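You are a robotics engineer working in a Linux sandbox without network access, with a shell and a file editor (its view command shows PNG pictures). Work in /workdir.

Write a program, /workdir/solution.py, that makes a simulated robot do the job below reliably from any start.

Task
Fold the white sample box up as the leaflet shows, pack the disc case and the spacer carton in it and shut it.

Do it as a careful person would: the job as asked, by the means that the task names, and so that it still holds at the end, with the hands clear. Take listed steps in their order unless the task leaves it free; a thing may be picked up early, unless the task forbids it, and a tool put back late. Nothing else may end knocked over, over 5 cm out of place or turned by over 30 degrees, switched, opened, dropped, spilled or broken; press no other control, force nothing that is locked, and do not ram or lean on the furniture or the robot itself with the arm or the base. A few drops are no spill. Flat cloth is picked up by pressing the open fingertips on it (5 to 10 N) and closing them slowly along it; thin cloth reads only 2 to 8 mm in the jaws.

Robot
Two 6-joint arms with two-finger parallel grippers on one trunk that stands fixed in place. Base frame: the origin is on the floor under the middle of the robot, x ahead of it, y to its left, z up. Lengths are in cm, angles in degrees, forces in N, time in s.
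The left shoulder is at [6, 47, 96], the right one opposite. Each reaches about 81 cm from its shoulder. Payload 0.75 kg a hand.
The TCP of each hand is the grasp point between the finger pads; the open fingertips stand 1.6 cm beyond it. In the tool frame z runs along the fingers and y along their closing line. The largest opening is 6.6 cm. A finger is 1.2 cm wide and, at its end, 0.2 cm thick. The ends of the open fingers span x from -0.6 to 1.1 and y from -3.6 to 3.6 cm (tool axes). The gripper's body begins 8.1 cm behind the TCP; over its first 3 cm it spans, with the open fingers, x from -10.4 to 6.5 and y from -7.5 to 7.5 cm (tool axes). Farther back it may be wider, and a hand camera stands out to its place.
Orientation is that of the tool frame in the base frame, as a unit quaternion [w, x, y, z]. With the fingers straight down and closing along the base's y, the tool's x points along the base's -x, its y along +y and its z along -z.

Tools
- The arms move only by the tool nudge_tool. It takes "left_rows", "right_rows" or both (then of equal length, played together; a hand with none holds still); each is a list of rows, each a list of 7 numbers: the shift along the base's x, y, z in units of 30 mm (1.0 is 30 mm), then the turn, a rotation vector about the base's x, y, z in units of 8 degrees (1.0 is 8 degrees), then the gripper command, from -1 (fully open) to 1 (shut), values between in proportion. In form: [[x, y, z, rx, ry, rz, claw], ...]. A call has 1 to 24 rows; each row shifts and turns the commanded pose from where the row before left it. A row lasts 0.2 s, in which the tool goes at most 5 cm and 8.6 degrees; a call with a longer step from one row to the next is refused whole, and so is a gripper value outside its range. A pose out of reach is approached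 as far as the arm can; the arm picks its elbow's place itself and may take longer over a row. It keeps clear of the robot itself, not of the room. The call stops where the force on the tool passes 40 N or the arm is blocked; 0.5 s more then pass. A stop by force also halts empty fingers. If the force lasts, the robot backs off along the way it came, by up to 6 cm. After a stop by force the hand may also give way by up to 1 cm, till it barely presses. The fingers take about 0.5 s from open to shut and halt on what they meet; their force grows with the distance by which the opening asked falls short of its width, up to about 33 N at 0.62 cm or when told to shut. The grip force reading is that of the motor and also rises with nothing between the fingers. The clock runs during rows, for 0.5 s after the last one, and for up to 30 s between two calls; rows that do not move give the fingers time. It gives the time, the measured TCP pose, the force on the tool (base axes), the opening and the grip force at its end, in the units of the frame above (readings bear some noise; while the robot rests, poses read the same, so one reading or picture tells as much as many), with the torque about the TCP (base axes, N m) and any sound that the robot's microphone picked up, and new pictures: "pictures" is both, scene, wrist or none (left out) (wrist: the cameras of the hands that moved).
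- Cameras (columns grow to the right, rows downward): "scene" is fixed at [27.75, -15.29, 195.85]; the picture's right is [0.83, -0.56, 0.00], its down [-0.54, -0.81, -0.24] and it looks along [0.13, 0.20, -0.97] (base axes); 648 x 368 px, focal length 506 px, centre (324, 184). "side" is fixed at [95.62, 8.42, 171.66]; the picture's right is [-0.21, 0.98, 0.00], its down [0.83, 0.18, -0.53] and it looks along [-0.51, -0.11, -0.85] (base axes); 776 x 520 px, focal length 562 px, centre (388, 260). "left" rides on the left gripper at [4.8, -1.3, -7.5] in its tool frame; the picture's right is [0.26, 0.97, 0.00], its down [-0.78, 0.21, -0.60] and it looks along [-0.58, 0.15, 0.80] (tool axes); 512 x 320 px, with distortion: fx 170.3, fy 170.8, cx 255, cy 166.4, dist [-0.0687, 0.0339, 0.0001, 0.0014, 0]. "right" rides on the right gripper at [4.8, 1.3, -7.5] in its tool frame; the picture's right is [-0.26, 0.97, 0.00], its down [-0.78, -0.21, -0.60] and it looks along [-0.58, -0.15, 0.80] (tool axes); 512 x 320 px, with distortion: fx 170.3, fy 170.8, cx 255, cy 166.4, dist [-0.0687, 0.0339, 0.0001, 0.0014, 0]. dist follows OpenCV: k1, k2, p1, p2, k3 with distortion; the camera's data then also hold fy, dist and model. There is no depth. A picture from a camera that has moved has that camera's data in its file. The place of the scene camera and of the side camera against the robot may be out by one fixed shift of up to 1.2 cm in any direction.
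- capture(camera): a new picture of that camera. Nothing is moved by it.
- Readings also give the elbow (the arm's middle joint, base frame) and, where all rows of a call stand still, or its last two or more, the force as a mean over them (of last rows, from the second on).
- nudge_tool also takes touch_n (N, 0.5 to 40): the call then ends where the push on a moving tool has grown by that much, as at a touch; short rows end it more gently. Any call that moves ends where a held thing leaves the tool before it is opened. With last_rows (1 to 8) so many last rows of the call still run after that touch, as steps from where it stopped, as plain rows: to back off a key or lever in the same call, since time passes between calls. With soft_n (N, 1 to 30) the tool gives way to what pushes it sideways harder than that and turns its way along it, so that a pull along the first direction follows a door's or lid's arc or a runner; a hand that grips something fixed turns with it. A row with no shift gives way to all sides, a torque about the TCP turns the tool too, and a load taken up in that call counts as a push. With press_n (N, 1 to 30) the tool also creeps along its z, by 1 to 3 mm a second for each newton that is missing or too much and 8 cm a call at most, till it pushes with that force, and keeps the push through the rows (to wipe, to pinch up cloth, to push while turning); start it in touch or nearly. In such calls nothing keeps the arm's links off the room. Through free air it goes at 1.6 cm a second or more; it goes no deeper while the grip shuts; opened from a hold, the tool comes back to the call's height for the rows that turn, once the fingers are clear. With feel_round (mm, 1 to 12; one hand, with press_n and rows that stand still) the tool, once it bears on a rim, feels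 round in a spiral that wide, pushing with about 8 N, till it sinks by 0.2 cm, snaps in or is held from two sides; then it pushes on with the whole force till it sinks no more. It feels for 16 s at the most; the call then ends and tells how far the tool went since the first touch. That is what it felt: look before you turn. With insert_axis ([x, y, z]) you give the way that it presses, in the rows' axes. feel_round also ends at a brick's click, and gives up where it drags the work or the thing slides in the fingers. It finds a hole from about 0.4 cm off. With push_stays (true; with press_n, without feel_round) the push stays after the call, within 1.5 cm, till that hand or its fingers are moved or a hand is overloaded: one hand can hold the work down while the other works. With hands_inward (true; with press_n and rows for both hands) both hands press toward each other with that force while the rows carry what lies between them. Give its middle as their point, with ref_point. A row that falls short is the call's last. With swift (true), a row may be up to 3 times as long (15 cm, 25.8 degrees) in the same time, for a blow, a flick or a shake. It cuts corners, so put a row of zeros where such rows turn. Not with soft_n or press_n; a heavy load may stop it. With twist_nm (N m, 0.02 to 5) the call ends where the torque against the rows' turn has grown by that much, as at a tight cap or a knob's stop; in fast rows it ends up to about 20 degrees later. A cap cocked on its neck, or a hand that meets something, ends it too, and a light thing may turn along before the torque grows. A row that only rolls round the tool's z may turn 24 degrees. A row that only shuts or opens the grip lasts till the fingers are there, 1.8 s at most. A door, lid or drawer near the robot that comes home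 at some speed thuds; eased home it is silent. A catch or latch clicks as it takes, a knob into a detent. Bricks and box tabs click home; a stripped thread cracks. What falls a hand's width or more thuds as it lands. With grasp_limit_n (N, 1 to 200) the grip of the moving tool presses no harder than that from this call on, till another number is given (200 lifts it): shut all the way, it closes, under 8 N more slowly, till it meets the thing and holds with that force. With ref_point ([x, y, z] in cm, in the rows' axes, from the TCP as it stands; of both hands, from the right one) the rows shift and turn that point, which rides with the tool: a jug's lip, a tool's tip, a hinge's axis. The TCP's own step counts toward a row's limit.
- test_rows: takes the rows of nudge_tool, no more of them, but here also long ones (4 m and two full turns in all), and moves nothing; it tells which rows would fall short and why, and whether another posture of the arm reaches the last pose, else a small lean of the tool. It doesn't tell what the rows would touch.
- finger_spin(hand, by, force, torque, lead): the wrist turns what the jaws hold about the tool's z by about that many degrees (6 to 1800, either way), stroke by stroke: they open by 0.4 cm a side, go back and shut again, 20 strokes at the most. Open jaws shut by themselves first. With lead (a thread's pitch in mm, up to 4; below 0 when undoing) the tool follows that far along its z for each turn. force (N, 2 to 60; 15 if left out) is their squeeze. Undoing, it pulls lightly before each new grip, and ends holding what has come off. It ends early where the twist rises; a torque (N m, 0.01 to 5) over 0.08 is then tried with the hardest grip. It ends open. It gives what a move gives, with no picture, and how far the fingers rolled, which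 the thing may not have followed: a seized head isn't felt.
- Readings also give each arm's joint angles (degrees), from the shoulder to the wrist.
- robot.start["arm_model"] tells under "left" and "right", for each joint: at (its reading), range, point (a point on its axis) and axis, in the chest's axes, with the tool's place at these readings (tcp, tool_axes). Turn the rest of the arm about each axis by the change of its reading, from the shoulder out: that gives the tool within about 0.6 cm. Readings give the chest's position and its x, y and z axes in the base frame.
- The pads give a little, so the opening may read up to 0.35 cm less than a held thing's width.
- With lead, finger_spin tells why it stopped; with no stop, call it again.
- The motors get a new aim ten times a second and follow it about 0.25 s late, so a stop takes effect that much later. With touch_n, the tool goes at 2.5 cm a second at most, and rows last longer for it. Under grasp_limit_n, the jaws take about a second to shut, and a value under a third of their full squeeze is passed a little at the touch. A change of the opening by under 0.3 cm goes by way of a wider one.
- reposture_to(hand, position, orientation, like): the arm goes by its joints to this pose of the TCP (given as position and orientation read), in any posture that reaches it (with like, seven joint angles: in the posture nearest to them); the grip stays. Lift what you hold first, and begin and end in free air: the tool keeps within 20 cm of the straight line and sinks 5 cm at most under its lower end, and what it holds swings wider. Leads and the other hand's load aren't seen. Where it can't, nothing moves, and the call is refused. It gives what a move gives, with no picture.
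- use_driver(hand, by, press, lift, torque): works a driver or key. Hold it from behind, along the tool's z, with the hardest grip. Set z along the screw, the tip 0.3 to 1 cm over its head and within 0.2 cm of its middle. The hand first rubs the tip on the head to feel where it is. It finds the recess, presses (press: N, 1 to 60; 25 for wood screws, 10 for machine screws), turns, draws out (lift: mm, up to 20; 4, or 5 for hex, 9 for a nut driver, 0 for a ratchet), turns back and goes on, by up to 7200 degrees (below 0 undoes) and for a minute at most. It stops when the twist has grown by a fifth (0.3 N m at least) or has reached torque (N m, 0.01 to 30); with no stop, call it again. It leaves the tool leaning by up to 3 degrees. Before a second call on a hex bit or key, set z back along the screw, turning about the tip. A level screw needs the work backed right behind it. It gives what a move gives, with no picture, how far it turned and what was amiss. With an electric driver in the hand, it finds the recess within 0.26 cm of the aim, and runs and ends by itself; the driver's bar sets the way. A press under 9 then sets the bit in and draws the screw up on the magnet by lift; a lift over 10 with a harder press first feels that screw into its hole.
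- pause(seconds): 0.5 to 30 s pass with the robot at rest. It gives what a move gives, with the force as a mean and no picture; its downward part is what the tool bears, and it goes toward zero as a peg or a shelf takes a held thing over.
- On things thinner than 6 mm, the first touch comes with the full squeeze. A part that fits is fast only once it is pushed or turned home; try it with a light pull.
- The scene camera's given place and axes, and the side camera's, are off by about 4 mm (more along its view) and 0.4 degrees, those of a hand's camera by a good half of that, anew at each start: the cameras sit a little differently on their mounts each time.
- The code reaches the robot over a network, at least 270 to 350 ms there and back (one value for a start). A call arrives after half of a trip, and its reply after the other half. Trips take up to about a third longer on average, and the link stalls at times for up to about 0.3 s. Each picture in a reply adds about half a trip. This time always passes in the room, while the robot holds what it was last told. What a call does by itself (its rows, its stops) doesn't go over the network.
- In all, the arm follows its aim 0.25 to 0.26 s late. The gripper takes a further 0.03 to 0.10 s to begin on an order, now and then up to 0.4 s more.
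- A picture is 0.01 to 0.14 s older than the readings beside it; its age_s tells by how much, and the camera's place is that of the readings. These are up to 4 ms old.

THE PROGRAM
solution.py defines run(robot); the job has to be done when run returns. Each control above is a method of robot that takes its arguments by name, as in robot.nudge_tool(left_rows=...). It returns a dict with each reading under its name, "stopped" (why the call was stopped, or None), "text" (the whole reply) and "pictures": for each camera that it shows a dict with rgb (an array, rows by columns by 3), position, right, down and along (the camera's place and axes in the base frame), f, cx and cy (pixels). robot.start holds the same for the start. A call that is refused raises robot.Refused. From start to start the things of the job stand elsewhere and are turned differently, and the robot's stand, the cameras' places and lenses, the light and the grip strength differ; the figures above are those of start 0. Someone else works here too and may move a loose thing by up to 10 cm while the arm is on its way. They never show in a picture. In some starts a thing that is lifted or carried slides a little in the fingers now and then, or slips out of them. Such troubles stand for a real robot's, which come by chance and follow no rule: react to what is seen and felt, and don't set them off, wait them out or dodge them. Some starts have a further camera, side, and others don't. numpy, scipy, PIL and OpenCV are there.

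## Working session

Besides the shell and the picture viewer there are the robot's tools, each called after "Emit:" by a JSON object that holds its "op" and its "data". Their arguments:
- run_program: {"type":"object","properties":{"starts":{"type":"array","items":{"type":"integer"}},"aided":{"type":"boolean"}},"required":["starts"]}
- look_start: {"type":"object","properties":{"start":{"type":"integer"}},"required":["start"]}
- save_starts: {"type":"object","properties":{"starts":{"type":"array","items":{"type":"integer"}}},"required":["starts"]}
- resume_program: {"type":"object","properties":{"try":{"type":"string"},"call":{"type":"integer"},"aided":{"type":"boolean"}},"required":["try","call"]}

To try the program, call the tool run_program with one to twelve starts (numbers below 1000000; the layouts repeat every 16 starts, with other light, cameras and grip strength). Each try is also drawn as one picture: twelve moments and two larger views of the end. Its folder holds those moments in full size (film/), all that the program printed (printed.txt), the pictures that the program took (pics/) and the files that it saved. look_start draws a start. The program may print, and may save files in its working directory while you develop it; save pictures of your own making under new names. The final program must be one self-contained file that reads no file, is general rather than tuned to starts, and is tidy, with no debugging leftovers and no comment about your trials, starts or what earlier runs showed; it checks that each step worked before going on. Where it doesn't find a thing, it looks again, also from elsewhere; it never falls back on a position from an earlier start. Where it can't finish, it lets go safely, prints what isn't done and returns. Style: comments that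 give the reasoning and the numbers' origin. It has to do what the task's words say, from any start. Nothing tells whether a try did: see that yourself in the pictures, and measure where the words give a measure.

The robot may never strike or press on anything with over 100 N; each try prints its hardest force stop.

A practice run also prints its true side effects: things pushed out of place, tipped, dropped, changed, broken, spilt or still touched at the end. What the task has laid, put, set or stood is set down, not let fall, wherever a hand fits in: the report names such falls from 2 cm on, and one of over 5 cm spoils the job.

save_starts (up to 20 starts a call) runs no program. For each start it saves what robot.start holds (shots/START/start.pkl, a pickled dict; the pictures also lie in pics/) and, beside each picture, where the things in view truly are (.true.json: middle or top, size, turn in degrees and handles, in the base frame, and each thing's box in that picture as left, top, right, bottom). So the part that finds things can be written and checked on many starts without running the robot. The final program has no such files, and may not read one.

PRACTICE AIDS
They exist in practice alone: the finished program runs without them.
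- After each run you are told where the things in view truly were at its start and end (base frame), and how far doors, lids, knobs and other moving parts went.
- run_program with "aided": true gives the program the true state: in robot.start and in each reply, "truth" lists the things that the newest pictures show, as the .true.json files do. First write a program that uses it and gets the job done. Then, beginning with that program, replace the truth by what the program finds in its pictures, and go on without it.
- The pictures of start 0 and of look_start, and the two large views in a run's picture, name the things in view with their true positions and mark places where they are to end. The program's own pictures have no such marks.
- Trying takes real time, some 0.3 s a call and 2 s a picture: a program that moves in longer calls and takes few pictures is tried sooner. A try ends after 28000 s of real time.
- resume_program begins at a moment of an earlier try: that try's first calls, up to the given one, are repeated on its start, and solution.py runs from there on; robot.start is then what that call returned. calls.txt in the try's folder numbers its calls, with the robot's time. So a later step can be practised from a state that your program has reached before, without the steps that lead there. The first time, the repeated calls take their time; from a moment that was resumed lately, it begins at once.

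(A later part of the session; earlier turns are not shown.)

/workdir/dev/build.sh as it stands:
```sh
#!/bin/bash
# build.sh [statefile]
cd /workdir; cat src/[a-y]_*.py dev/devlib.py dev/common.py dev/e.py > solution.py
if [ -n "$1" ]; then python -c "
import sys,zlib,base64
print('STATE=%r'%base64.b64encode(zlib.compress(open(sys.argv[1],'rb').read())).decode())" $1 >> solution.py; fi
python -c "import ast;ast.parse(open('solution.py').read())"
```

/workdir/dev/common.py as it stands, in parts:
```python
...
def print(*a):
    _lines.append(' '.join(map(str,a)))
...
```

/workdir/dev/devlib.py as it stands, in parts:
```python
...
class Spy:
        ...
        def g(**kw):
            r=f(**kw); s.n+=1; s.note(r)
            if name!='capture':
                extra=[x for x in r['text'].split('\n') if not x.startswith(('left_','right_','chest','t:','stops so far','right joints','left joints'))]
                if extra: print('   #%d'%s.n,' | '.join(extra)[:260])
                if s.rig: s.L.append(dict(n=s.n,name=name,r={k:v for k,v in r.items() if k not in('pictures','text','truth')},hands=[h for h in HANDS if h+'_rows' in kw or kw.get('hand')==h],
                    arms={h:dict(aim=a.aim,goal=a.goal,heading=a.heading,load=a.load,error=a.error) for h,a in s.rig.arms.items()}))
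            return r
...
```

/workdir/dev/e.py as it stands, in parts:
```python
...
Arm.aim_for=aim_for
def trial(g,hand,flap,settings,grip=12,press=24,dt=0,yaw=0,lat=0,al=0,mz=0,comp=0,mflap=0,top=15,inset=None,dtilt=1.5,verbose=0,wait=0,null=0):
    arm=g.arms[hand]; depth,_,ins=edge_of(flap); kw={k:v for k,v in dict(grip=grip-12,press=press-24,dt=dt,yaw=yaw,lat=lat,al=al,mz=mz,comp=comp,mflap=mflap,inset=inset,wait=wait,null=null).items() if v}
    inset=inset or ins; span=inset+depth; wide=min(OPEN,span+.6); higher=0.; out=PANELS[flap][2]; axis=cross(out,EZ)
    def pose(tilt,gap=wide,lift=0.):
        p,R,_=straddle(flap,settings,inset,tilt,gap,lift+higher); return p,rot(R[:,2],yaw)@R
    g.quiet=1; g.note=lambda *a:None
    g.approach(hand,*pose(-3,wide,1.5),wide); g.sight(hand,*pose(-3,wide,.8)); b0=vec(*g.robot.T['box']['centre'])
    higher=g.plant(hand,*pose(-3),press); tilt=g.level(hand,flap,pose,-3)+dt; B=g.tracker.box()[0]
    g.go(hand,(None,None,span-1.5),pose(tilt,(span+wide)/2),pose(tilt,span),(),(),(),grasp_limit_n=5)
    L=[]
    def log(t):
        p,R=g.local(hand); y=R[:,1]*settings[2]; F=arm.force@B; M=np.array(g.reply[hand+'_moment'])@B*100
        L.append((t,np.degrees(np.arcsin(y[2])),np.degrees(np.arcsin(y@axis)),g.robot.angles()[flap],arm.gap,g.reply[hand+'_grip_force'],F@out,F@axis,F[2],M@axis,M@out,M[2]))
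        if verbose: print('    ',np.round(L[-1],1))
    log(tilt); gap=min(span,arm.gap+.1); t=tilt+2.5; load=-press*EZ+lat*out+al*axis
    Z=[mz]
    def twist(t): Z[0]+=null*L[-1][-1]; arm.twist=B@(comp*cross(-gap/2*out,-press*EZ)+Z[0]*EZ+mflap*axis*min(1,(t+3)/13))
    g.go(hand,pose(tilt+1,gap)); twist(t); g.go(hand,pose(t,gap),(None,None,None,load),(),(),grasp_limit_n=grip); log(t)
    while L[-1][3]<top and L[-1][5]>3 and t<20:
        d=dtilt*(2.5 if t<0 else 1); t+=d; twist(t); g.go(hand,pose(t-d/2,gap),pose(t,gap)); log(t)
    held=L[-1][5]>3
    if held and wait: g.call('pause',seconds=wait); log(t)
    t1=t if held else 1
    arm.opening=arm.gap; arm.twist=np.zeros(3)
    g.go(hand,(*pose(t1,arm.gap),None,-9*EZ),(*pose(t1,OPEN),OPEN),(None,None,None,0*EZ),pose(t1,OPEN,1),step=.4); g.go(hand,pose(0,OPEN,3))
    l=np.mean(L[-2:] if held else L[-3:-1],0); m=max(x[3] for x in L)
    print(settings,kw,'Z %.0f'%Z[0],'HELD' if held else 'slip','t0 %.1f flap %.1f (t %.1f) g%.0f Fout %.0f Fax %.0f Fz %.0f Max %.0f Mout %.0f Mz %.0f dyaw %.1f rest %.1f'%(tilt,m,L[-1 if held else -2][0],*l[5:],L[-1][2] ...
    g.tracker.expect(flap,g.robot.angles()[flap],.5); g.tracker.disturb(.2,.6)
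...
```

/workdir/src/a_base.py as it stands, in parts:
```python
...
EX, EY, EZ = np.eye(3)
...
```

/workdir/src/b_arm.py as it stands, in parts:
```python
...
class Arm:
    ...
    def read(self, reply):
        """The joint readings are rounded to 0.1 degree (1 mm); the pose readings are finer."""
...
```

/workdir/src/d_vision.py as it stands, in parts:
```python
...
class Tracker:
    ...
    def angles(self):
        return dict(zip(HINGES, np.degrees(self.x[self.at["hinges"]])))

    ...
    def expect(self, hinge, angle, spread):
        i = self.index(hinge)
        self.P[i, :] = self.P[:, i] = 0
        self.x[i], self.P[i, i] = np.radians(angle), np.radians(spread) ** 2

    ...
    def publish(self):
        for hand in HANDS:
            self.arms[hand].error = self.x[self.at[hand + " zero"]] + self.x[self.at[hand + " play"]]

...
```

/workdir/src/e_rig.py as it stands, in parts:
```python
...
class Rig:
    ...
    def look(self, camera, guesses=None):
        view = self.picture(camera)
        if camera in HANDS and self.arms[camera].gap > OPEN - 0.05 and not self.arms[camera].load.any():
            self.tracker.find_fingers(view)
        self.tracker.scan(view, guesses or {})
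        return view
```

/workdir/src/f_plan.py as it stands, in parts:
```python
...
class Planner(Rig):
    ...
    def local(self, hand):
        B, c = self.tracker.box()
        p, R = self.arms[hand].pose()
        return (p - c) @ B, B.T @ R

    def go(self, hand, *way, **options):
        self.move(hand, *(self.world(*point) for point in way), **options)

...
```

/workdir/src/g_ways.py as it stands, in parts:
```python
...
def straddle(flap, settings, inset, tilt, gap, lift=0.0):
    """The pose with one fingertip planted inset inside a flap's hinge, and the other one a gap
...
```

Emit:
{"op": "resume_program", "data": {"try": "runs/066_start145", "call": 88, "aided": true}}

```text
start 145: the program ran to its end; ended at 386 s after 83 calls; force stops 0; side effects: none; picture: runs/071_start145/film.png
truly, at the start (base frame, cm): white sample box middle [37.0, 10.0, 74.1], turned 51.0 degrees; disc case middle [58.3, -10.4, 75.1], turned 51.0 degrees; white sample box inside top [36.9, 10.1, 74.3], turned 51.0 degrees; spacer carton middle [68.9, -15.9, 75.1], turned 115.0 degrees; white sample box right back ear middle [35.2, 26.5, 74.1], turned to 0.0 degrees (shut 90.0, open 0.0); white sample box right side middle [44.3, 19.2, 74.1], turned to 0.0 degrees (shut 90.0, open 0.0); white sample box back wall middle [27.9, 17.4, 74.1], turned to -0.0 degrees (shut 90.0, open 0.0); leaflet middle [58.6, 31.6, 87.3], turned -43.0 degrees; white sample box right lid wing middle [25.6, 32.9, 74.1], turned to 0.0 degrees (shut 90.0, open 0.0); white sample box lid middle [19.1, 24.4, 74.1], turned to 0.0 degrees (shut 90.0, open 0.0); white sample box right front ear middle [53.5, 11.8, 74.1], turned to -0.0 degrees (shut 90.0, open 0.0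); white sample box left back ear middle [20.6, 8.2, 74.1], turned to 0.0 degrees (shut 90.0, open 0.0); white sample box front wall middle [46.1, 2.7, 74.1], turned to -0.0 degrees (shut 90.0, open 0.0); white sample box left side middle [29.7, 0.9, 74.1], turned to 0.0 degrees (shut 90.0, open 0.0); white sample box wall top middle [48.4, 0.9, 74.1], turned to -0.0 degrees (shut 90.0, open 0.0); white sample box left lid wing middle [12.2, 16.3, 74.1], turned to 0.0 degrees (shut 90.0, open 0.0)
truly, at the end (base frame, cm): white sample box middle [37.0, 10.5, 74.1], turned 51.0 degrees; disc case middle [61.2, -31.8, 75.1], turned 0.0 degrees; white sample box inside top [36.8, 10.6, 74.3], turned 51.0 degrees; spacer carton middle [68.9, -15.9, 75.1], turned 115.0 degrees; white sample box left side middle [29.6, 1.3, 74.2], turned to 0.1 degrees (shut 90.0, open 0.0); white sample box left front ear middle [38.8, -6.0, 74.2], turned to 0.1 degrees (shut 90.0, open 0.0); white sample box left back ear middle [20.5, 8.7, 74.2], turned to 0.1 degrees (shut 90.0, open 0.0); white sample box front wall middle [46.1, 3.1, 74.2], turned to 0.1 degrees (shut 90.0, open 0.0); white sample box wall top middle [48.3, 1.3, 74.2], turned to -0.0 degrees (shut 90.0, open 0.0); white sample box back wall middle [27.8, 17.8, 74.2], turned to 0.0 degrees (shut 90.0, open 0.0); white sample box inner wall middle [50.5, -0.5, 74.2], turned to -0.0 degrees (shut 90.0, open 0.0); white sample box right side middle [44.3, 19.6, 74.2], turned to 0.0 degrees (shut 90.0, open 0.0); white sample box right front ear middle [53.4, 12.2, 74.2], turned to 0.0 degrees (shut 90.0, open 0.0); white sample box left lid wing middle [12.1, 16.7, 74.2], turned to 0.1 degrees (shut 90.0, open 0.0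); white sample box right back ear middle [35.2, 26.9, 74.2], turned to 0.0 degrees (shut 90.0, open 0.0); white sample box lid middle [19.1, 24.9, 74.2], turned to -0.0 degrees (shut 90.0, open 0.0)
truly, parts that move: white sample box right back ear turns from 90 (shut) to 0 (open) degrees: 0 at the start, 0 to 0 on the way, 0 at the end; white sample box right side turns from 90 (shut) to 0 (open) degrees: 0 at the start, 0 to 0 on the way, 0 at the end; white sample box back wall turns from 90 (shut) to 0 (open) degrees: -0 at the start, -0 to 0.1 on the way, 0 at the end; white sample box right lid wing turns from 90 (shut) to 0 (open) degrees: 0 at the start, 0 to 0 on the way, 0 at the end; white sample box lid turns from 90 (shut) to 0 (open) degrees: 0 at the start, -0.1 to 0 on the way, -0 at the end; white sample box right front ear turns from 90 (shut) to 0 (open) degrees: -0 at the start, -0 to -0 on the way, 0 at the end; white sample box left back ear turns from 90 (shut) to 0 (open) degrees: 0 at the start, 0 to 0.1 on the way, 0.1 at the end; white sample box front wall turns from 90 (shut) to 0 (open) degrees: -0 at the start, -0 to 0.1 on the way, 0.1 at the end
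     [ -2.8  -2.1   0.2   0.3   6.1   6.   -0.4  -1.7  18.9 -44.2   5.5 -11. ]
     [ -0.2   1.2   0.    4.3   6.1  11.5  -2.2  -1.2  19.8 -58.6  10.6 -20. ]
     [  3.5   4.4   0.2   8.1   6.   10.6   0.6  -5.8  20.  -66.3 -21.3   6. ]
     [  5.    5.6   0.2   9.5   6.   10.8   0.9  -5.6  20.5 -70.8 -17.3   1. ]
     [  6.5   6.9   0.2  11.2   6.   10.5   0.6  -3.2  20.6 -65.5 -14.3   0. ]
     [  8.    8.4   0.3  12.8   6.   10.7   0.5  -2.3  18.6 -60.1   2.9  10. ]
     [  9.5   9.7   0.2  14.3   6.   11.8   0.9  -0.8  20.3 -56.4   4.6   4. ]
(-1.75, 0, -1) {'comp': 1, 'null': 0.7} Z -10 HELD t0 -2.8 flap 14.3 (t 9.5) g11 Fout 1 Fax -2 Fz 19 Max -58 Mout 4 Mz 7 dyaw -0.1 rest 0.0 [0.1 0.1]
(-1.75, 0, -1) {'null': 0.7} Z 8 slip t0 -2.8 flap 12.8 (t 9.5) g10 Fout 2 Fax -3 Fz 20 Max -64 Mout 1 Mz 2 dyaw 0.1 rest 0.1 [0.1 0.1]
(-1.75, 0, -1) {'al': 3, 'comp': 1, 'null': 0.7} Z -20 slip t0 -2.8 flap 10.8 (t 6.5) g11 Fout -0 Fax -5 Fz 23 Max -88 Mout -2 Mz 0 dyaw 0.5 rest 0.1 [0.1 0.1]
     [ -2.7  -2.2  -0.4   0.2   6.1   5.9  -1.   -0.5  21.9 -54.5   2.2  -4. ]
     [ -0.2   1.1  -0.5   4.1   6.   11.7   0.1  -2.3  22.7 -79.5 -19.4 -18. ]
     [  3.6   4.4  -0.5   8.1   6.   10.9  -1.5   0.2  20.6 -68.1   1.4   9. ]
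     [  5.    5.7  -0.5   9.6   6.   11.6  -2.4   0.1  22.8 -66.4   4.1  -1. ]
     [  6.6   6.9  -0.5  11.    6.   11.   -0.2   0.   20.6 -74.1   5.6  11. ]
     [  8.    8.5  -0.4  12.8   6.   10.6  -0.8   1.2  20.5 -73.3   6.2   2. ]
     [  9.6   9.7  -0.4  14.2   6.   11.8  -1.   -0.2  21.5 -75.3   0.8   2. ]
     [ 11.   11.   -0.8   0.1   4.6   0.1  -1.1  -2.1  22.9 -52.8 -22.2   0. ]
(-1.75, 0, -1) {'comp': 1, 'null': 0.7} Z 1 slip t0 -2.7 flap 14.2 (t 9.6) g11 Fout -1 Fax 0 Fz 21 Max -74 Mout 4 Mz 2 dyaw -0.4 rest 0.1 [0.1 0.1]
```

```bash
cd /workdir; python3 - <<'E'
s=open('dev/trial.py').read()
s=s.replace("wait=0,null=0):","wait=0,null=0,sweep=None):")
s=s.replace("    held=L[-1][5]>3\n","""    if sweep and L[-1][5]>3:
        out_=[]
        for v in sweep[1]:
            if sweep[0]=='grip': g.go(hand,(),(),grasp_limit_n=v)
            if sweep[0]=='lat': g.go(hand,(None,None,None,-press*EZ+v*out),())
            if sweep[0]=='al': g.go(hand,(None,None,None,-press*EZ+v*axis),())
            if sweep[0]=='press': press=v; twist(t); g.go(hand,(None,None,None,-v*EZ),())
            log(t); out_.append('%g:%.1f/%.2f/g%.0f/M%.0f'%(v,L[-1][3],L[-1][4],L[-1][5],L[-1][9]))
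            if L[-1][3]<3: break
        print('  sweep',sweep[0],' '.join(out_))
    held=L[-1][5]>3 and L[-1][3]>3
""")
open('dev/trial.py','w').write(s)
E
cat dev/trial.py > dev/e.py; cat >> dev/e.py <<'E'
def main(g):
    S=(-1.75,0,-1); K=dict(comp=1,null=.4,top=9)
    trial(g,'left','left side',S,sweep=('grip',range(11,2,-1)),**K)
    trial(g,'left','left side',S,sweep=('grip',range(13,24)),**K)
    trial(g,'left','left side',S,sweep=('lat',range(-2,-16,-2)),**K)
    trial(g,'left','left side',S,sweep=('lat',range(2,16,2)),**K)
    trial(g,'left','left side',S,sweep=('press',range(22,4,-2)),**K)
E
dev/build.sh runs/066_start145/state_88.pkl
```

```text
(no output)
```

Emit:
{"op": "resume_program", "data": {"try": "runs/066_start145", "call": 88, "aided": true}}

```text
start 145: the program ran to its end; ended at 358 s after 73 calls; force stops 1, the hardest at 40 N; side effects: flatbox is still touched; picture: runs/072_start145/film.png
truly, at the start (base frame, cm): white sample box middle [37.0, 10.0, 74.1], turned 51.0 degrees; disc case middle [58.3, -10.4, 75.1], turned 51.0 degrees; white sample box inside top [36.9, 10.1, 74.3], turned 51.0 degrees; spacer carton middle [68.9, -15.9, 75.1], turned 115.0 degrees; white sample box right back ear middle [35.2, 26.5, 74.1], turned to 0.0 degrees (shut 90.0, open 0.0); white sample box right side middle [44.3, 19.2, 74.1], turned to 0.0 degrees (shut 90.0, open 0.0); white sample box back wall middle [27.9, 17.4, 74.1], turned to -0.0 degrees (shut 90.0, open 0.0); leaflet middle [58.6, 31.6, 87.3], turned -43.0 degrees; white sample box right lid wing middle [25.6, 32.9, 74.1], turned to 0.0 degrees (shut 90.0, open 0.0); white sample box lid middle [19.1, 24.4, 74.1], turned to 0.0 degrees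 (shut 90.0, open 0.0); white sample box right front ear middle [53.5, 11.8, 74.1], turned to -0.0 degrees (shut 90.0, open 0.0); white sample box left back ear middle [20.6, 8.2, 74.1], turned to 0.0 degrees (shut 90.0, open 0.0); white sample box front wall middle [46.1, 2.7, 74.1], turned to -0.0 degrees (shut 90.0, open 0.0); white sample box left side middle [29.7, 0.9, 74.1], turned to 0.0 degrees (shut 90.0, open 0.0); white sample box wall top middle [48.4, 0.9, 74.1], turned to -0.0 degrees (shut 90.0, open 0.0); white sample box left lid wing middle [12.2, 16.3, 74.1], turned to 0.0 degrees (shut 90.0, open 0.0)
truly, at the end (base frame, cm): white sample box middle [37.8, 11.0, 74.1], turned 49.0 degrees; disc case middle [61.2, -31.8, 75.1], turned 0.0 degrees; white sample box inside top [37.7, 11.1, 74.3], turned 49.0 degrees; spacer carton middle [68.9, -15.9, 75.1], turned 115.0 degrees; white sample box left side middle [30.2, 2.1, 74.2], turned to 0.9 degrees (shut 90.0, open 0.0); white sample box left front ear middle [39.2, -5.5, 74.2], turned to 0.0 degrees (shut 90.0, open 0.0); white sample box left back ear middle [21.4, 9.7, 74.2], turned to 0.3 degrees (shut 90.0, open 0.0); white sample box front wall middle [46.8, 3.4, 74.2], turned to 0.4 degrees (shut 90.0, open 0.0); white sample box wall top middle [48.9, 1.5, 74.2], turned to -0.0 degrees (shut 90.0, open 0.0); white sample box back wall middle [28.9, 18.7, 74.1], turned to 0.0 degrees (shut 90.0, open 0.0); white sample box inner wall middle [51.1, -0.3, 74.2], turned to -0.0 degrees (shut 90.0, open 0.0); white sample box right side middle [45.5, 19.9, 74.2], turned to 0.1 degrees (shut 90.0, open 0.0); white sample box right front ear middle [54.4, 12.3, 74.2], turned to 0.3 degrees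 (shut 90.0, open 0.0); white sample box left lid wing middle [13.2, 18.0, 74.2], turned to 0.1 degrees (shut 90.0, open 0.0); white sample box right back ear middle [36.6, 27.5, 74.2], turned to 0.2 degrees (shut 90.0, open 0.0); white sample box lid middle [20.4, 25.9, 74.2], turned to -0.0 degrees (shut 90.0, open 0.0)
truly, parts that move: white sample box right back ear turns from 90 (shut) to 0 (open) degrees: 0 at the start, 0 to 0.2 on the way, 0.2 at the end; white sample box right side turns from 90 (shut) to 0 (open) degrees: 0 at the start, 0 to 0.1 on the way, 0.1 at the end; white sample box back wall turns from 90 (shut) to 0 (open) degrees: -0 at the start, -0 to 0.1 on the way, 0 at the end; white sample box right lid wing turns from 90 (shut) to 0 (open) degrees: 0 at the start, 0 to 0 on the way, 0 at the end; white sample box lid turns from 90 (shut) to 0 (open) degrees: 0 at the start, -0.1 to 0 on the way, -0 at the end; white sample box right front ear turns from 90 (shut) to 0 (open) degrees: -0 at the start, -0 to 0.3 on the way, 0.3 at the end; white sample box left back ear turns from 90 (shut) to 0 (open) degrees: 0 at the start, 0 to 0.3 on the way, 0.3 at the end; white sample box front wall turns from 90 (shut) to 0 (open) degrees: -0 at the start, -0 to 0.5 on the way, 0.4 at the end
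  sweep grip 11:9.5/6.03/g10/M-68 10:9.5/6.03/g10/M-64 9:9.5/6.03/g8/M-72 8:9.5/6.03/g8/M-67 7:9.5/6.03/g8/M-72 6:9.5/6.03/g6/M-76 5:9.5/6.03/g6/M-72 4:9.5/6.03/g4/M-71 3:9.5/6.03/g4/M-72
(-1.75, 0, -1) {'comp': 1, 'null': 0.4} Z -12 HELD t0 -2.8 flap 9.5 (t 5.0) g4 Fout 0 Fax -3 Fz 21 Max -71 Mout -2 Mz -1 dyaw -0.0 rest 0.0 [0. 0.]
  sweep grip 13:9.5/6.03/g11/M-70 14:9.5/6.03/g11/M-73 15:9.5/6.03/g16/M-73 16:9.5/6.00/g15/M-75 17:9.5/6.00/g15/M-73 18:9.5/6.00/g16/M-76 19:0.5/4.68/g0/M-55
(-1.75, 0, -1) {'comp': 1, 'null': 0.4} Z -11 slip t0 -2.8 flap 9.5 (t 5.0) g16 Fout -1 Fax -1 Fz 22 Max -74 Mout -5 Mz -0 dyaw -0.4 rest 0.5 [0.2 0.2]
  sweep lat -2:9.9/6.03/g11/M-67 -4:9.2/6.03/g10/M-46 -6:8.6/6.03/g10/M-42 -8:7.8/6.03/g11/M-41 -10:7.2/6.00/g10/M-49 -12:5.9/5.97/g12/M-47 -14:4.7/5.94/g11/M-42
   #161 stopped in row 1 (left hand): the force on the tool passed its limit at 40 N (the readings are from after the stop); the commanded pose is now the measured one
File "solution.py", line 822, in move
    self.play(hand, self.aims(hand, way, step), **options)
    ~~~~~~~~~^^^^^^^^^^^^^^^^^^^^^^^^^^^^^^^^^^^^^^^^^^^^^
  File "solution.py", line 811, in play
```

```bash
cd /workdir; cat dev/trial.py > dev/e.py; cat >> dev/e.py <<'E'
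def main(g):
    for lean in (5,-5):
        R=straddle('left side',(-1.75,lean,-1),1,0,6)[1]; s=-np.sign(R[2,0]); print('good yaw sign',-s*-1)
        for yaw in (3,-3):
            trial(g,'left','left side',(-1.75,lean,-1),yaw=yaw,top=13)
    trial(g,'left','left side',(-1.75,0,-1),comp=1,null=.4,top=12,sweep=('grip',range(10,1,-1)))
    trial(g,'left','left side',(-1.75,0,-1),comp=1,null=.4,top=12,sweep=('grip',range(13,22)))
    trial(g,'left','left side',(-1.75,0,-1),grip=5,top=13)
E
dev/build.sh runs/066_start145/state_88.pkl
```

```text
(no output)
```

Emit:
{"op": "resume_program", "data": {"try": "runs/066_start145", "call": 88, "aided": true}}

```text
start 145: the program ran to its end; ended at 508 s after 143 calls; force stops 0; side effects: none; picture: runs/073_start145/film.png
truly, at the start (base frame, cm): white sample box middle [37.0, 10.0, 74.1], turned 51.0 degrees; disc case middle [58.3, -10.4, 75.1], turned 51.0 degrees; white sample box inside top [36.9, 10.1, 74.3], turned 51.0 degrees; spacer carton middle [68.9, -15.9, 75.1], turned 115.0 degrees; white sample box right back ear middle [35.2, 26.5, 74.1], turned to 0.0 degrees (shut 90.0, open 0.0); white sample box right side middle [44.3, 19.2, 74.1], turned to 0.0 degrees (shut 90.0, open 0.0); white sample box back wall middle [27.9, 17.4, 74.1], turned to -0.0 degrees (shut 90.0, open 0.0); leaflet middle [58.6, 31.6, 87.3], turned -43.0 degrees; white sample box right lid wing middle [25.6, 32.9, 74.1], turned to 0.0 degrees (shut 90.0, open 0.0); white sample box lid middle [19.1, 24.4, 74.1], turned to 0.0 degrees (shut 90.0, open 0.0); white sample box right front ear middle [53.5, 11.8, 74.1], turned to -0.0 degrees (shut 90.0, open 0.0); white sample box left back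 ear middle [20.6, 8.2, 74.1], turned to 0.0 degrees (shut 90.0, open 0.0); white sample box front wall middle [46.1, 2.7, 74.1], turned to -0.0 degrees (shut 90.0, open 0.0); white sample box left side middle [29.7, 0.9, 74.1], turned to 0.0 degrees (shut 90.0, open 0.0); white sample box wall top middle [48.4, 0.9, 74.1], turned to -0.0 degrees (shut 90.0, open 0.0); white sample box left lid wing middle [12.2, 16.3, 74.1], turned to 0.0 degrees (shut 90.0, open 0.0)
truly, at the end (base frame, cm): white sample box middle [37.2, 10.9, 74.1], turned 51.0 degrees; disc case middle [61.2, -31.8, 75.1], turned 0.0 degrees; white sample box inside top [37.0, 11.0, 74.3], turned 51.0 degrees; spacer carton middle [68.9, -15.9, 75.1], turned 115.0 degrees; white sample box left side middle [29.8, 1.7, 74.2], turned to 0.3 degrees (shut 90.0, open 0.0); white sample box left front ear middle [39.0, -5.6, 74.2], turned to 0.1 degrees (shut 90.0, open 0.0); white sample box left back ear middle [20.7, 9.0, 74.2], turned to 0.1 degrees (shut 90.0, open 0.0); white sample box front wall middle [46.3, 3.5, 74.2], turned to 0.1 degrees (shut 90.0, open 0.0); white sample box wall top middle [48.6, 1.7, 74.2], turned to -0.0 degrees (shut 90.0, open 0.0); white sample box back wall middle [28.0, 18.2, 74.2], turned to 0.0 degrees (shut 90.0, open 0.0); white sample box inner wall middle [50.8, 0.0, 74.2], turned to -0.0 degrees (shut 90.0, open 0.0); white sample box right side middle [44.5, 20.0, 74.2], turned to 0.0 degrees (shut 90.0, open 0.0); white sample box right front ear middle [53.7, 12.7, 74.2], turned to 0.2 degrees (shut 90.0, open 0.0); white sample box left lid wing middle [12.3, 17.1, 74.2], turned to 0.0 degrees (shut 90.0, open 0.0); white sample box right back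 ear middle [35.4, 27.3, 74.2], turned to 0.2 degrees (shut 90.0, open 0.0); white sample box lid middle [19.3, 25.2, 74.2], turned to -0.0 degrees (shut 90.0, open 0.0)
truly, parts that move: white sample box right back ear turns from 90 (shut) to 0 (open) degrees: 0 at the start, 0 to 0.2 on the way, 0.2 at the end; white sample box right side turns from 90 (shut) to 0 (open) degrees: 0 at the start, 0 to 0 on the way, 0 at the end; white sample box back wall turns from 90 (shut) to 0 (open) degrees: -0 at the start, -0 to 0.1 on the way, 0 at the end; white sample box right lid wing turns from 90 (shut) to 0 (open) degrees: 0 at the start, 0 to 0 on the way, 0 at the end; white sample box lid turns from 90 (shut) to 0 (open) degrees: 0 at the start, -0.1 to 0 on the way, -0 at the end; white sample box right front ear turns from 90 (shut) to 0 (open) degrees: -0 at the start, -0 to 0.2 on the way, 0.2 at the end; white sample box left back ear turns from 90 (shut) to 0 (open) degrees: 0 at the start, 0 to 0.1 on the way, 0.1 at the end; white sample box front wall turns from 90 (shut) to 0 (open) degrees: -0 at the start, -0 to 0.2 on the way, 0.1 at the end
good yaw sign 1.0
(-1.75, 5, -1) {'yaw': 3} Z 0 slip t0 -2.5 flap 10.4 (t 7.5) g11 Fout 2 Fax -3 Fz 21 Max -62 Mout -7 Mz 16 dyaw 0.5 rest 0.1 [0.1 0.1]
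(-1.75, 5, -1) {'yaw': -3} Z 0 slip t0 -3.0 flap 2.0 (t -0.5) g8 Fout 1 Fax -4 Fz 22 Max -64 Mout -25 Mz -7 dyaw -0.5 rest 1.0 [0.1 0.1]
good yaw sign -1.0
(-1.75, -5, -1) {'yaw': 3} Z 0 slip t0 -2.8 flap 12.0 (t 8.0) g11 Fout 3 Fax -4 Fz 22 Max -73 Mout 12 Mz 8 dyaw 0.5 rest 0.1 [0.1 0.1]
(-1.75, -5, -1) {'yaw': -3} Z 0 slip t0 -2.2 flap 8.6 (t 6.2) g11 Fout 1 Fax -2 Fz 21 Max -72 Mout 8 Mz 2 dyaw 0.2 rest 0.1 [0. 0.]
  sweep grip 10:12.1/6.12/g11/M-72 9:12.1/6.12/g10/M-69 8:12.0/6.12/g8/M-79 7:12.0/6.12/g8/M-73 6:12.0/6.12/g6/M-77 5:12.0/6.12/g6/M-75 4:0.1/4.77/g0/M-64
(-1.75, 0, -1) {'comp': 1, 'null': 0.4} Z -7 slip t0 -2.5 flap 12.1 (t 7.5) g6 Fout -1 Fax -0 Fz 21 Max -76 Mout 7 Mz 2 dyaw -0.4 rest 0.1 [ 0.1 -0. ]
  sweep grip 13:12.8/6.06/g12/M-74 14:12.8/6.03/g11/M-70 15:12.8/6.03/g12/M-72 16:0.1/4.65/g0/M-43
(-1.75, 0, -1) {'comp': 1, 'null': 0.4} Z -7 slip t0 -2.8 flap 12.9 (t 8.0) g11 Fout -0 Fax -1 Fz 21 Max -71 Mout 5 Mz 2 dyaw -0.2 rest 0.1 [0.2 0. ]
(-1.75, 0, -1) {'grip': -7} Z 0 slip t0 -2.8 flap 8.0 (t 5.0) g4 Fout 3 Fax -5 Fz 22 Max -72 Mout -21 Mz 2 dyaw -0.0 rest 0.3 [0.2 0.1]
```

```bash
cd /workdir; sed -n '/^class Tracker/,$p' src/d_vision.py; sed -n '/def watch/,/def cover/p' src/h_find.py
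```

```text
class Tracker:
    """A Kalman filter over the box, its hinges, the arms' joint errors and the cameras' mounts.

    It is fed with the distances between the edges of the modelled box and those in a picture.
    """

    STEP = 0.5      # px between the samples across an edge

    def __init__(self, arms):
        self.arms = arms
        degree = np.radians(1)
        self.play = vec(0.15, 0.15, 0.2, 0.5, 0.5, 0.6) * degree
        spreads = {"box": vec(1, 1, 0.3, 3 * degree), "hinges": np.full(len(HINGES), 0.2 * degree)}
        for hand in HANDS:
            spreads[hand + " zero"] = vec(1.5, 1, 1.5, 3.5, 3, 3) * degree
            spreads[hand + " play"] = self.play
            spreads[hand] = np.r_[[0.25] * 3, [0.2 * degree] * 3]
        for camera in ("scene", "side"):
            spreads[camera] = np.r_[[0.7] * 3, [0.3 * degree] * 3]
        ends = np.cumsum([len(s) for s in spreads.values()])
        self.at = {name: slice(end - len(s), end) for (name, s), end in zip(spreads.items(), ends)}
        self.P = np.diag(np.concatenate(list(spreads.values())) ** 2)
        self.x = np.zeros(len(self.P))
        self.x[2] = TABLE
        self.seen_at = {hand: arms[hand].q.copy() for hand in HANDS}
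        self.rng = np.random.default_rng(0)
        self.share = 0.0        # of the marks that the last fit expected, the part that it found
        self.count = 0          # their number
        self.merit = 0.0        # that number less half of those expected

    # -- what is believed

    def box(self):
        """Axes and origin of the box frame."""
        return turn(EZ * self.x[3]), self.x[:3].copy()

    def angles(self):
        return dict(zip(HINGES, np.degrees(self.x[self.at["hinges"]])))

    def index(self, hinge):
        return self.at["hinges"].start + HINGES.index(hinge)

    def placed(self, angles=None):
        """For each panel, the rotation and shift from flat coordinates to the base frame."""
        B, c = self.box()
        return {name: (B @ R, B @ t + c) for name, (R, t) in fold({**self.angles(), **(angles or {})}).items()}

    def expect(self, hinge, angle, spread):
        i = self.index(hinge)
        self.P[i, :] = self.P[:, i] = 0
        self.x[i], self.P[i, i] = np.radians(angle), np.radians(spread) ** 2

    def put(self, B, c):
        self.x[:2], self.x[3] = c[:2], np.arctan2(B[1, 0], B[0, 0])

    def disturb(self, shift, spin):
        """The box may have slid by about this much."""
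        self.P[[0, 1, 3], [0, 1, 3]] += vec(shift, shift, np.radians(spin)) ** 2

    def age(self, hand, least=0.0):
        """The play in the joints is taken up anew as an arm moves or is loaded."""
        q, part = self.arms[hand].q, self.at[hand + " play"]
        keep = np.exp(-np.degrees(np.linalg.norm(q - self.seen_at[hand])) / 60 - least)
        self.seen_at[hand] = q.copy()
        self.x[part] *= keep
        self.P[part, :] *= keep
        self.P[:, part] *= keep
        self.P[part, part] += np.diag(self.play ** 2 * (1 - keep ** 2))
        self.publish()

    def publish(self):
        for hand in HANDS:
            self.arms[hand].error = self.x[self.at[hand + " zero"]] + self.x[self.at[hand + " play"]]

    # -- measuring

    def aim(self, view):
        """Puts the view's camera where it is believed to be.

        Returns the twists (turn, shift at the origin) by which each state moves the camera.
        """
        twists = np.zeros((len(self.x), 6))
        R, p = view.given
        if view.name in HANDS:
            arm = self.arms[view.name]
            p0, R0 = arm.links(arm.q)[:2]
            p1, R1, axes, points = arm.links(arm.q + arm.error)
            R, p = R1 @ R0.T @ R, p1 + R1 @ R0.T @ (p - p0)
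            for part in (" zero", " play"):
                twists[self.at[view.name + part]] = np.hstack([axes, cross(points, axes)])
        mount = self.x[self.at[view.name]]
        view.R, view.p = R @ turn(mount[3:]), p + R @ mount[:3]
        twists[self.at[view.name]] = np.block([[np.zeros((3, 3)), R.T], [R.T, cross(view.p, R.T)]])
        return twists

    def hide(self, view):
        """Marks where the robot is in the way. The floor beyond the table may be as dark as the
        robot, and seen from above the robot may shine."""
        self.aim(view)
        near = np.zeros_like(view.dark)
        for hand, arm in self.arms.items():
            if hand == view.name:
                p, R = arm.pose()
                for s in (1, -1):
                    hull = view.pixels((FINGER_HULL + arm.gap / 2 * EY) * [1, s, 1] @ R.T + p)
                    cv2.fillConvexPoly(near, cv2.convexHull(hull.astype(np.int32)), 1)
                continue
            balls = arm.balls(arm.q)
            for uv, depth, radius in zip(view.pixels(balls), (balls - view.p) @ view.R[:, 2], RADII):
                if depth > radius:
                    cv2.circle(near, tuple(uv.astype(int).tolist()), int(view.focal[0] * (radius + 2 * (view.name in HANDS)) / depth), 1, -1)
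        view.dark = view.dark & near if view.name in HANDS else view.dark | near

    def outline(self, view, placed):
        """The visible marks: place, pixel, normal in the picture, panel, px per cm across them,
        and their kind (0: white against brown, 1: against another panel, 2: a dark line)."""
        X, R = marks(placed)
        out, up = np.einsum("nij,nj->ni", R, MARK_NORMAL), R[:, :, 2]
        distance, facing = np.linalg.norm(X - view.p, axis=1), ((view.p - X) * up).sum(1)
        # The cut faces are brown, so the white ends at the rim of the face turned to the camera.
        # Of a flap that is seen edge on, the inner rim shows against the blank behind it.
        edge_on = np.abs(facing) < 0.1 * distance
        rim = up * (CARD / 2 * np.where(edge_on, 1, np.sign(facing)))[:, None]
        usable = ~edge_on | (MARK_SORT == CUT) & (((view.p - X) * out).sum(1) > 0.5 * distance) & (view.name in HANDS)
        X, along, out = X + rim, cross(up, out), np.where(edge_on[:, None], -up, out)
        uv = view.pixels(X)
        tangent = view.pixels(X + 0.05 * along) - uv
        normal = tangent[:, ::-1] * [1, -1] / (np.linalg.norm(tangent, axis=1)[:, None] + 1e-9)
        scale = ((view.pixels(X + 0.05 * out) - uv) * normal).sum(1) / 0.05
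        normal, scale = normal * np.sign(scale)[:, None], np.abs(scale)
        bent = np.r_[0, np.abs(self.x[self.at["hinges"]])][MARK_HINGE]
        shown = np.choose(MARK_SORT, (True, bent > 0.4, (bent < 0.1) & (facing > 0) & (scale > 3.5)))
        keep = np.flatnonzero(usable & shown & view.shows(uv) & ((X - view.p) @ view.R[:, 2] > 2) & (scale > 0.7))
        margin = out[keep] * np.minimum(2.5 / scale[keep], 1.5)[:, None]
        within, beside = ((first_hit(placed, view.p, X[keep] + s * margin)[1] - 1) * distance[keep] for s in (-0.6, 1))
        sort = MARK_SORT[keep]
        brown = (sort == CUT) & (((view.pixels(X - 2 * rim) - uv) * normal).sum(1)[keep] > 0.9)       # px of cut face in sight
        free = (within > -0.3) & np.isfinite(within) & (beside > np.where(brown, -0.3, vec(0.6, 1e9, -0.3)[sort]))
        keep, kind = keep[free], np.where(sort == LINE, 2, np.isfinite(beside) & ~brown)[free]
        return X[keep], uv[keep], normal[keep], MARK_PANEL[keep], scale[keep], kind

    def gradients(self, view, twists, placed, X, uv, normal, panel):
        """How far each state moves each point across its edge, in px."""
        g = np.stack([((view.pixels(X + 0.01 * e) - uv) * normal).sum(1) / 0.01 for e in np.eye(3)], 1)
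        lever = np.hstack([cross(X, g), g])
        J = -lever @ twists.T
        J[:, :3] += g
        J[:, 3] += lever @ np.r_[EZ, cross(self.x[:3], EZ)]
        for name in HINGES:
            _, hinge, out, _ = PANELS[name]
            R, t = placed[name]
            axis = R @ cross(out, EZ)
            moved = np.isin(panel, [i for i, other in enumerate(NAMES) if name in chain(other)])
            J[:, self.index(name)] = moved * (lever @ np.r_[axis, cross(R @ hinge + t, axis)])
        return J

    def profiles(self, view, uv, normal, scale, kind, radius):
        """How clearly (1: well) each mark shows at each offset across it, out to radius px."""
        offsets = np.arange(-radius - 6, radius + 6.1, self.STEP)
        grid = uv[:, None] + normal[:, None] * offsets[:, None]
        along = normal[:, None, ::-1] * [1, -1]
        shade = sum(view.sample(view.blue, grid + k * along) for k in (-1.5, 0, 1.5)) / 3
        level = cv2.dilate(shade, np.ones((1, 13))) + 0.1 * view.white
        slope = -np.gradient(shade, self.STEP, axis=1) / level
        # Against wood the board is brighter by half or more; against board only shading differs.
        strength = np.where(kind[:, None] == 0, np.maximum(slope, 0) / 0.09, np.abs(slope) / 0.04)
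        for i in np.flatnonzero(kind == 2):     # a crease is 0.5 cm wide and about a tenth darker
            width = np.clip(0.17 * scale[i], 1, 3) / self.STEP
            strength[i] = np.maximum(gaussian_filter1d(shade[i], width, order=2), 0) * width ** 2 / level[i] / 0.02
        dark = (view.sample(view.dark, grid, 0) > 0) & (kind[:, None] < 2)
        strength[dark | ~view.shows(grid, 1)] = 0
        return offsets[12:-12], strength[:, 12:-12]

    def search(self, J, offsets, strength, root, prior):
        """The shift of the state, within its uncertainty, that lays most points on edges."""
        U, size, Vt = np.linalg.svd(J @ root, full_matrices=False)
        n = max(1, min(8, int((size > 0.5 * len(J) ** 0.5).sum())))
        moves, best = U[:, :n] * size[:n], np.zeros(n)
        rows = np.arange(len(J))
        for scale in (1.3, 0.6, 0.3, 0.15):
            blur = max(1.0, 0.22 * scale * size[0] / len(J) ** 0.5) / self.STEP
            field = cv2.dilate(np.minimum(strength, 1), np.ones((1, int(blur) | 1)))
            field = cv2.GaussianBlur(field, (2 * int(2 * blur) + 1, 1), blur)
            tries = best + scale * self.rng.standard_normal((1200, n))
            tries[0] = best
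            at = np.rint((tries @ moves.T - offsets[0]) / self.STEP).astype(int).clip(0, len(offsets) - 1)
            score = field[rows, at].sum(1) - 0.3 * ((tries + Vt[:n] @ prior) ** 2).sum(1)
            best = tries[score.argmax()]
        return Vt[:n].T @ best

    def find_fingers(self, view):
        """Tells where a hand's camera sits, from the outline of the open fingers in its picture."""
        arm, part = self.arms[view.name], self.at[view.name]
        if np.trace(self.P[part, part][:3, :3]) < 0.07 ** 2:
            return
        self.aim(view)
        p, R = arm.pose()
        X, along, core = (a @ R.T for a in FINGER_OUTLINE)
        X, shift = X + p, np.zeros(3)
        image = cv2.GaussianBlur(view.rgb.max(2), (0, 0), 0.6)
        for radius in (10, 7, 4, 2.5, 2):
            uv = view.pixels(X - view.R @ shift)
            normal = (view.pixels(X - view.R @ shift + 0.05 * along) - uv)[:, ::-1] * [1, -1]
            normal *= (np.sign(((uv - view.pixels(core + p - view.R @ shift)) * normal).sum(1))
                       / np.linalg.norm(normal, axis=1))[:, None]
            offsets = np.arange(-radius, radius + 0.1, 0.25)
            slope = np.gradient(view.sample(image, uv[:, None] + normal[:, None] * offsets[:, None], 3), axis=1)
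            miss, found = offsets[slope.argmax(1)], slope.max(1) > 0.02 * view.white
            J = np.stack([((view.pixels(X - view.R @ (shift + 0.01 * e)) - uv) * normal).sum(1) / 0.01 for e in np.eye(3)], 1)
            step = np.zeros(3)
            for _ in range(4):
                weight = found / (1 + ((miss - J @ step) / (radius / 5)) ** 2)
                H = J.T @ (J * weight[:, None]) + 4 * np.eye(3)
                step = np.linalg.solve(H, J.T @ (weight * miss))
            shift += step
        if (found & (np.abs(miss - J @ step) < 0.7)).mean() > 0.8:
            rows = np.eye(len(self.x))[part][:3]
            gain = self.P @ rows.T @ np.linalg.inv(rows @ self.P @ rows.T + np.linalg.inv(H) + 0.02 ** 2 * np.eye(3))
            self.x += gain @ shift
            self.P -= gain @ rows @ self.P
            self.publish()

    def update(self, view):
        """Fits the model to a picture. A fit that finds too few marks changes nothing."""
        if view.name in HANDS:
            self.age(view.name, 0.15)
        start = self.x.copy()
        values, vectors = np.linalg.eigh(self.P)
        root = vectors * np.sqrt(np.maximum(values, 0))
        z = np.zeros(len(start))        # the change of the state, in standard deviations
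        for radius in (None, None, 6, 4, 3, 2.5):
            twists, placed = self.aim(view), self.placed()
            X, uv, normal, panel, scale, kind = self.outline(view, placed)
            if len(X) < 15:
                found = np.zeros(0, bool)
                break
            J = self.gradients(view, twists, placed, X, uv, normal, panel)
            A = J @ root
            if radius is None:
                spread = np.linalg.norm(A, axis=1).mean()
                if spread > 1.2:
                    offsets, strength = self.profiles(view, uv, normal, scale, kind, int(min(70, 4 * spread + 4)))
                    z = z + self.search(J, offsets, strength, root, z)
            else:
                offsets, strength = self.profiles(view, uv, normal, scale, kind, radius)
                rows = np.arange(len(X))
                peak = (strength * np.exp(-0.5 * (offsets / radius) ** 2)).argmax(1).clip(1, len(offsets) - 2)
                for _ in range(2):
                    peak = (peak - 1 + strength[rows[:, None], peak[:, None] + [-1, 0, 1]].argmax(1)).clip(1, len(offsets) - 2)
                a, b, c = (strength[rows, peak + k] for k in (-1, 0, 1))
                found = (b > 0.35) & (b >= a) & (b >= c) & (a > 0) & (c > 0)
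                miss = offsets[peak] + self.STEP * 0.5 * (a - c) / np.minimum(a - 2 * b + c, -1e-9) * found
                step = np.zeros(len(z))
                for _ in range(5):
                    # Neighbouring points share their errors, so each counts as 1 px uncertain.
                    weight = found * np.minimum(b, 1) * np.where(kind == 0, 1, 0.4) / (1 + ((miss - A @ step) / (radius / 4)) ** 2)
                    H = A.T @ (A * weight[:, None]) + np.eye(len(z))
                    step = np.linalg.solve(H, A.T @ (weight * miss) - z)
                z = z + step
                found &= np.abs(miss - A @ step) < 1.2
            self.x = start + root @ z
            self.publish()
        clear = view.sample(view.dark, uv, 0) == 0
        self.share, self.count = found.sum() / max(1, clear.sum()), found.sum()
        self.last = uv, found, z
        if self.count < 20 or self.share < 0.45:
            self.x, self.share, self.merit = start, 0.0, -np.inf
            self.publish()
        else:
            self.P = root @ np.linalg.solve(H, root.T)
            self.merit = (found - 0.5 * clear)[kind < 2].sum()      # lines would favour flat hinges
        self.aim(view)

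    def support(self, view, hinge, angle):
        """How well the edges that a hinge carries show where they would be at this angle."""
        _, uv, normal, panel, scale, kind = self.outline(view, self.placed({hinge: angle}))
        part = np.isin(panel, [i for i, name in enumerate(NAMES) if hinge in chain(name)]) & (view.sample(view.dark, uv, 0) == 0)
        if not part.any():
            return 0.0
        offsets, strength = self.profiles(view, uv[part], normal[part], scale[part], kind[part], 6)
        return ((np.minimum(strength, 1) * np.exp(-0.5 * (offsets / 5) ** 2)).max(1) - 0.4).sum()

    def best_case(self, view, cases, bonus):
        """Fits a picture with each of several cases, given as hinge: (guess, spread), and keeps
        the one that explains most, with what bonus adds for it. Returns that case."""
        before, fits = (self.x, self.P), []
        for case in cases:
            self.x, self.P = (a.copy() for a in before)
            for hinge, guess in case.items():
                self.expect(hinge, *guess)
            self.update(view)
            fits.append((self.merit + bonus(), self.x, self.P, self.share, self.count, self.last, case))
        _, self.x, self.P, self.share, self.count, self.last, case = max(fits, key=lambda fit: fit[0])
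        self.publish()
        self.aim(view)
        return case

    def scan(self, view, guesses):
        """Fits a picture with guesses for some hinges. A fit only finds edges near where they are
        expected, and a flap may have slipped from the finger, so each hinge's other angles are
        searched for rivals."""
        def likely():
            return -2.5 * sum(np.log(1 + ((self.angles()[hinge] - guess) / spread) ** 2) for hinge, (guess, spread) in guesses.items())

        before = self.x, self.P
        case = self.best_case(view, [guesses], likely)
        for hinge in guesses:
            now, angles = self.angles()[hinge], np.arange(-60 if hinge in EARS else 0, 125, 3)
            scores = np.array([self.support(view, hinge, angle) for angle in angles])
            peaks = (scores == maximum_filter1d(scores, 5)) & (np.abs(angles - now) > 4) & (scores > max(2, self.support(view, hinge, now) / 2))
            if peaks.any():
                self.x, self.P = before
                rivals = angles[peaks][np.argsort(-scores[peaks])[:3]]
                case = self.best_case(view, [case] + [{**case, hinge: (angle, 3)} for angle in rivals], likely)
    def watch(self, hand):
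        """A look at the box with a hand's camera. If that fits badly, the scene camera tells
        whether the box is still where it was."""
        view = self.look(hand)
        share, (B, c) = self.tracker.share, self.tracker.box()
        if share < 0.7:
            scene = self.look("scene")
            share = max(share, self.tracker.share)
            if self.tracker.share < 0.75 and not self.spot_box_nearby(scene) and share < 0.55:
                raise Stopped("the box is not where it was")
            if np.linalg.norm(self.tracker.box()[1] - c) + 15 * np.linalg.norm(rotvec(B.T @ self.tracker.box()[0])) > 2.5:
                raise Stopped("the box has moved")
        return view

    def cover(self, view, white):
```

```bash
cd /workdir; python3 - <<'E'
s=open('dev/trial.py').read()
s=s.replace("null=0,sweep=None):","null=0,sweep=None,peek=0):")
s=s.replace("    log(tilt); gap=min","""    def ori():
        p,R=g.local(hand); y=R[:,1]*settings[2]; x=R[:,0]*np.sign(R[:,0]@axis); return 'tilt %.1f yaw %.1f lean %.1f z %.2f'%(np.degrees(np.arcsin(y[2])),np.degrees(np.arcsin(y@axis)),np.degrees(np.arcsin(x[2])),p[2])
    def pk(tag):
        T=g.tracker; sv=T.x.copy(),T.P.copy(); a=ori(); part=T.at[hand+' play']; T.P[part,part]+=np.diag((3*T.play)**2); T.expect(flap,g.robot.angles()[flap],1); g.look(hand); print('   ',tag,a,'->',ori(),'share %.2f'%T.share); T.x,T.P=sv; T.publish()
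    if peek: pk('nipped')
    log(tilt); gap=min""")
s=s.replace("    if sweep and L","    if peek and L[-1][5]>3: pk('raised')\n    if sweep and L")
open('dev/trial.py','w').write(s)
E
cat dev/trial.py > dev/e.py; cat >> dev/e.py <<'E'
def main(g):
    trial(g,'left','left side',(-1.75,0,-1),top=8,peek=1)
    trial(g,'left','left side',(-1.75,0,-1),top=8,peek=1,comp=1)
    trial(g,'left','left side',(-1.75,0,-1),top=13,yaw=3,grip=9)
    trial(g,'left','left side',(-1.75,0,-1),top=13,yaw=6,grip=9)
    trial(g,'left','left side',(-1.75,0,-1),top=13,dt=-1.5,grip=9)
    trial(g,'left','left side',(-1.75,0,-1),top=20,comp=1,null=.4,grip=9)
E
dev/build.sh runs/066_start145/state_88.pkl
```

```text
(no output)
```

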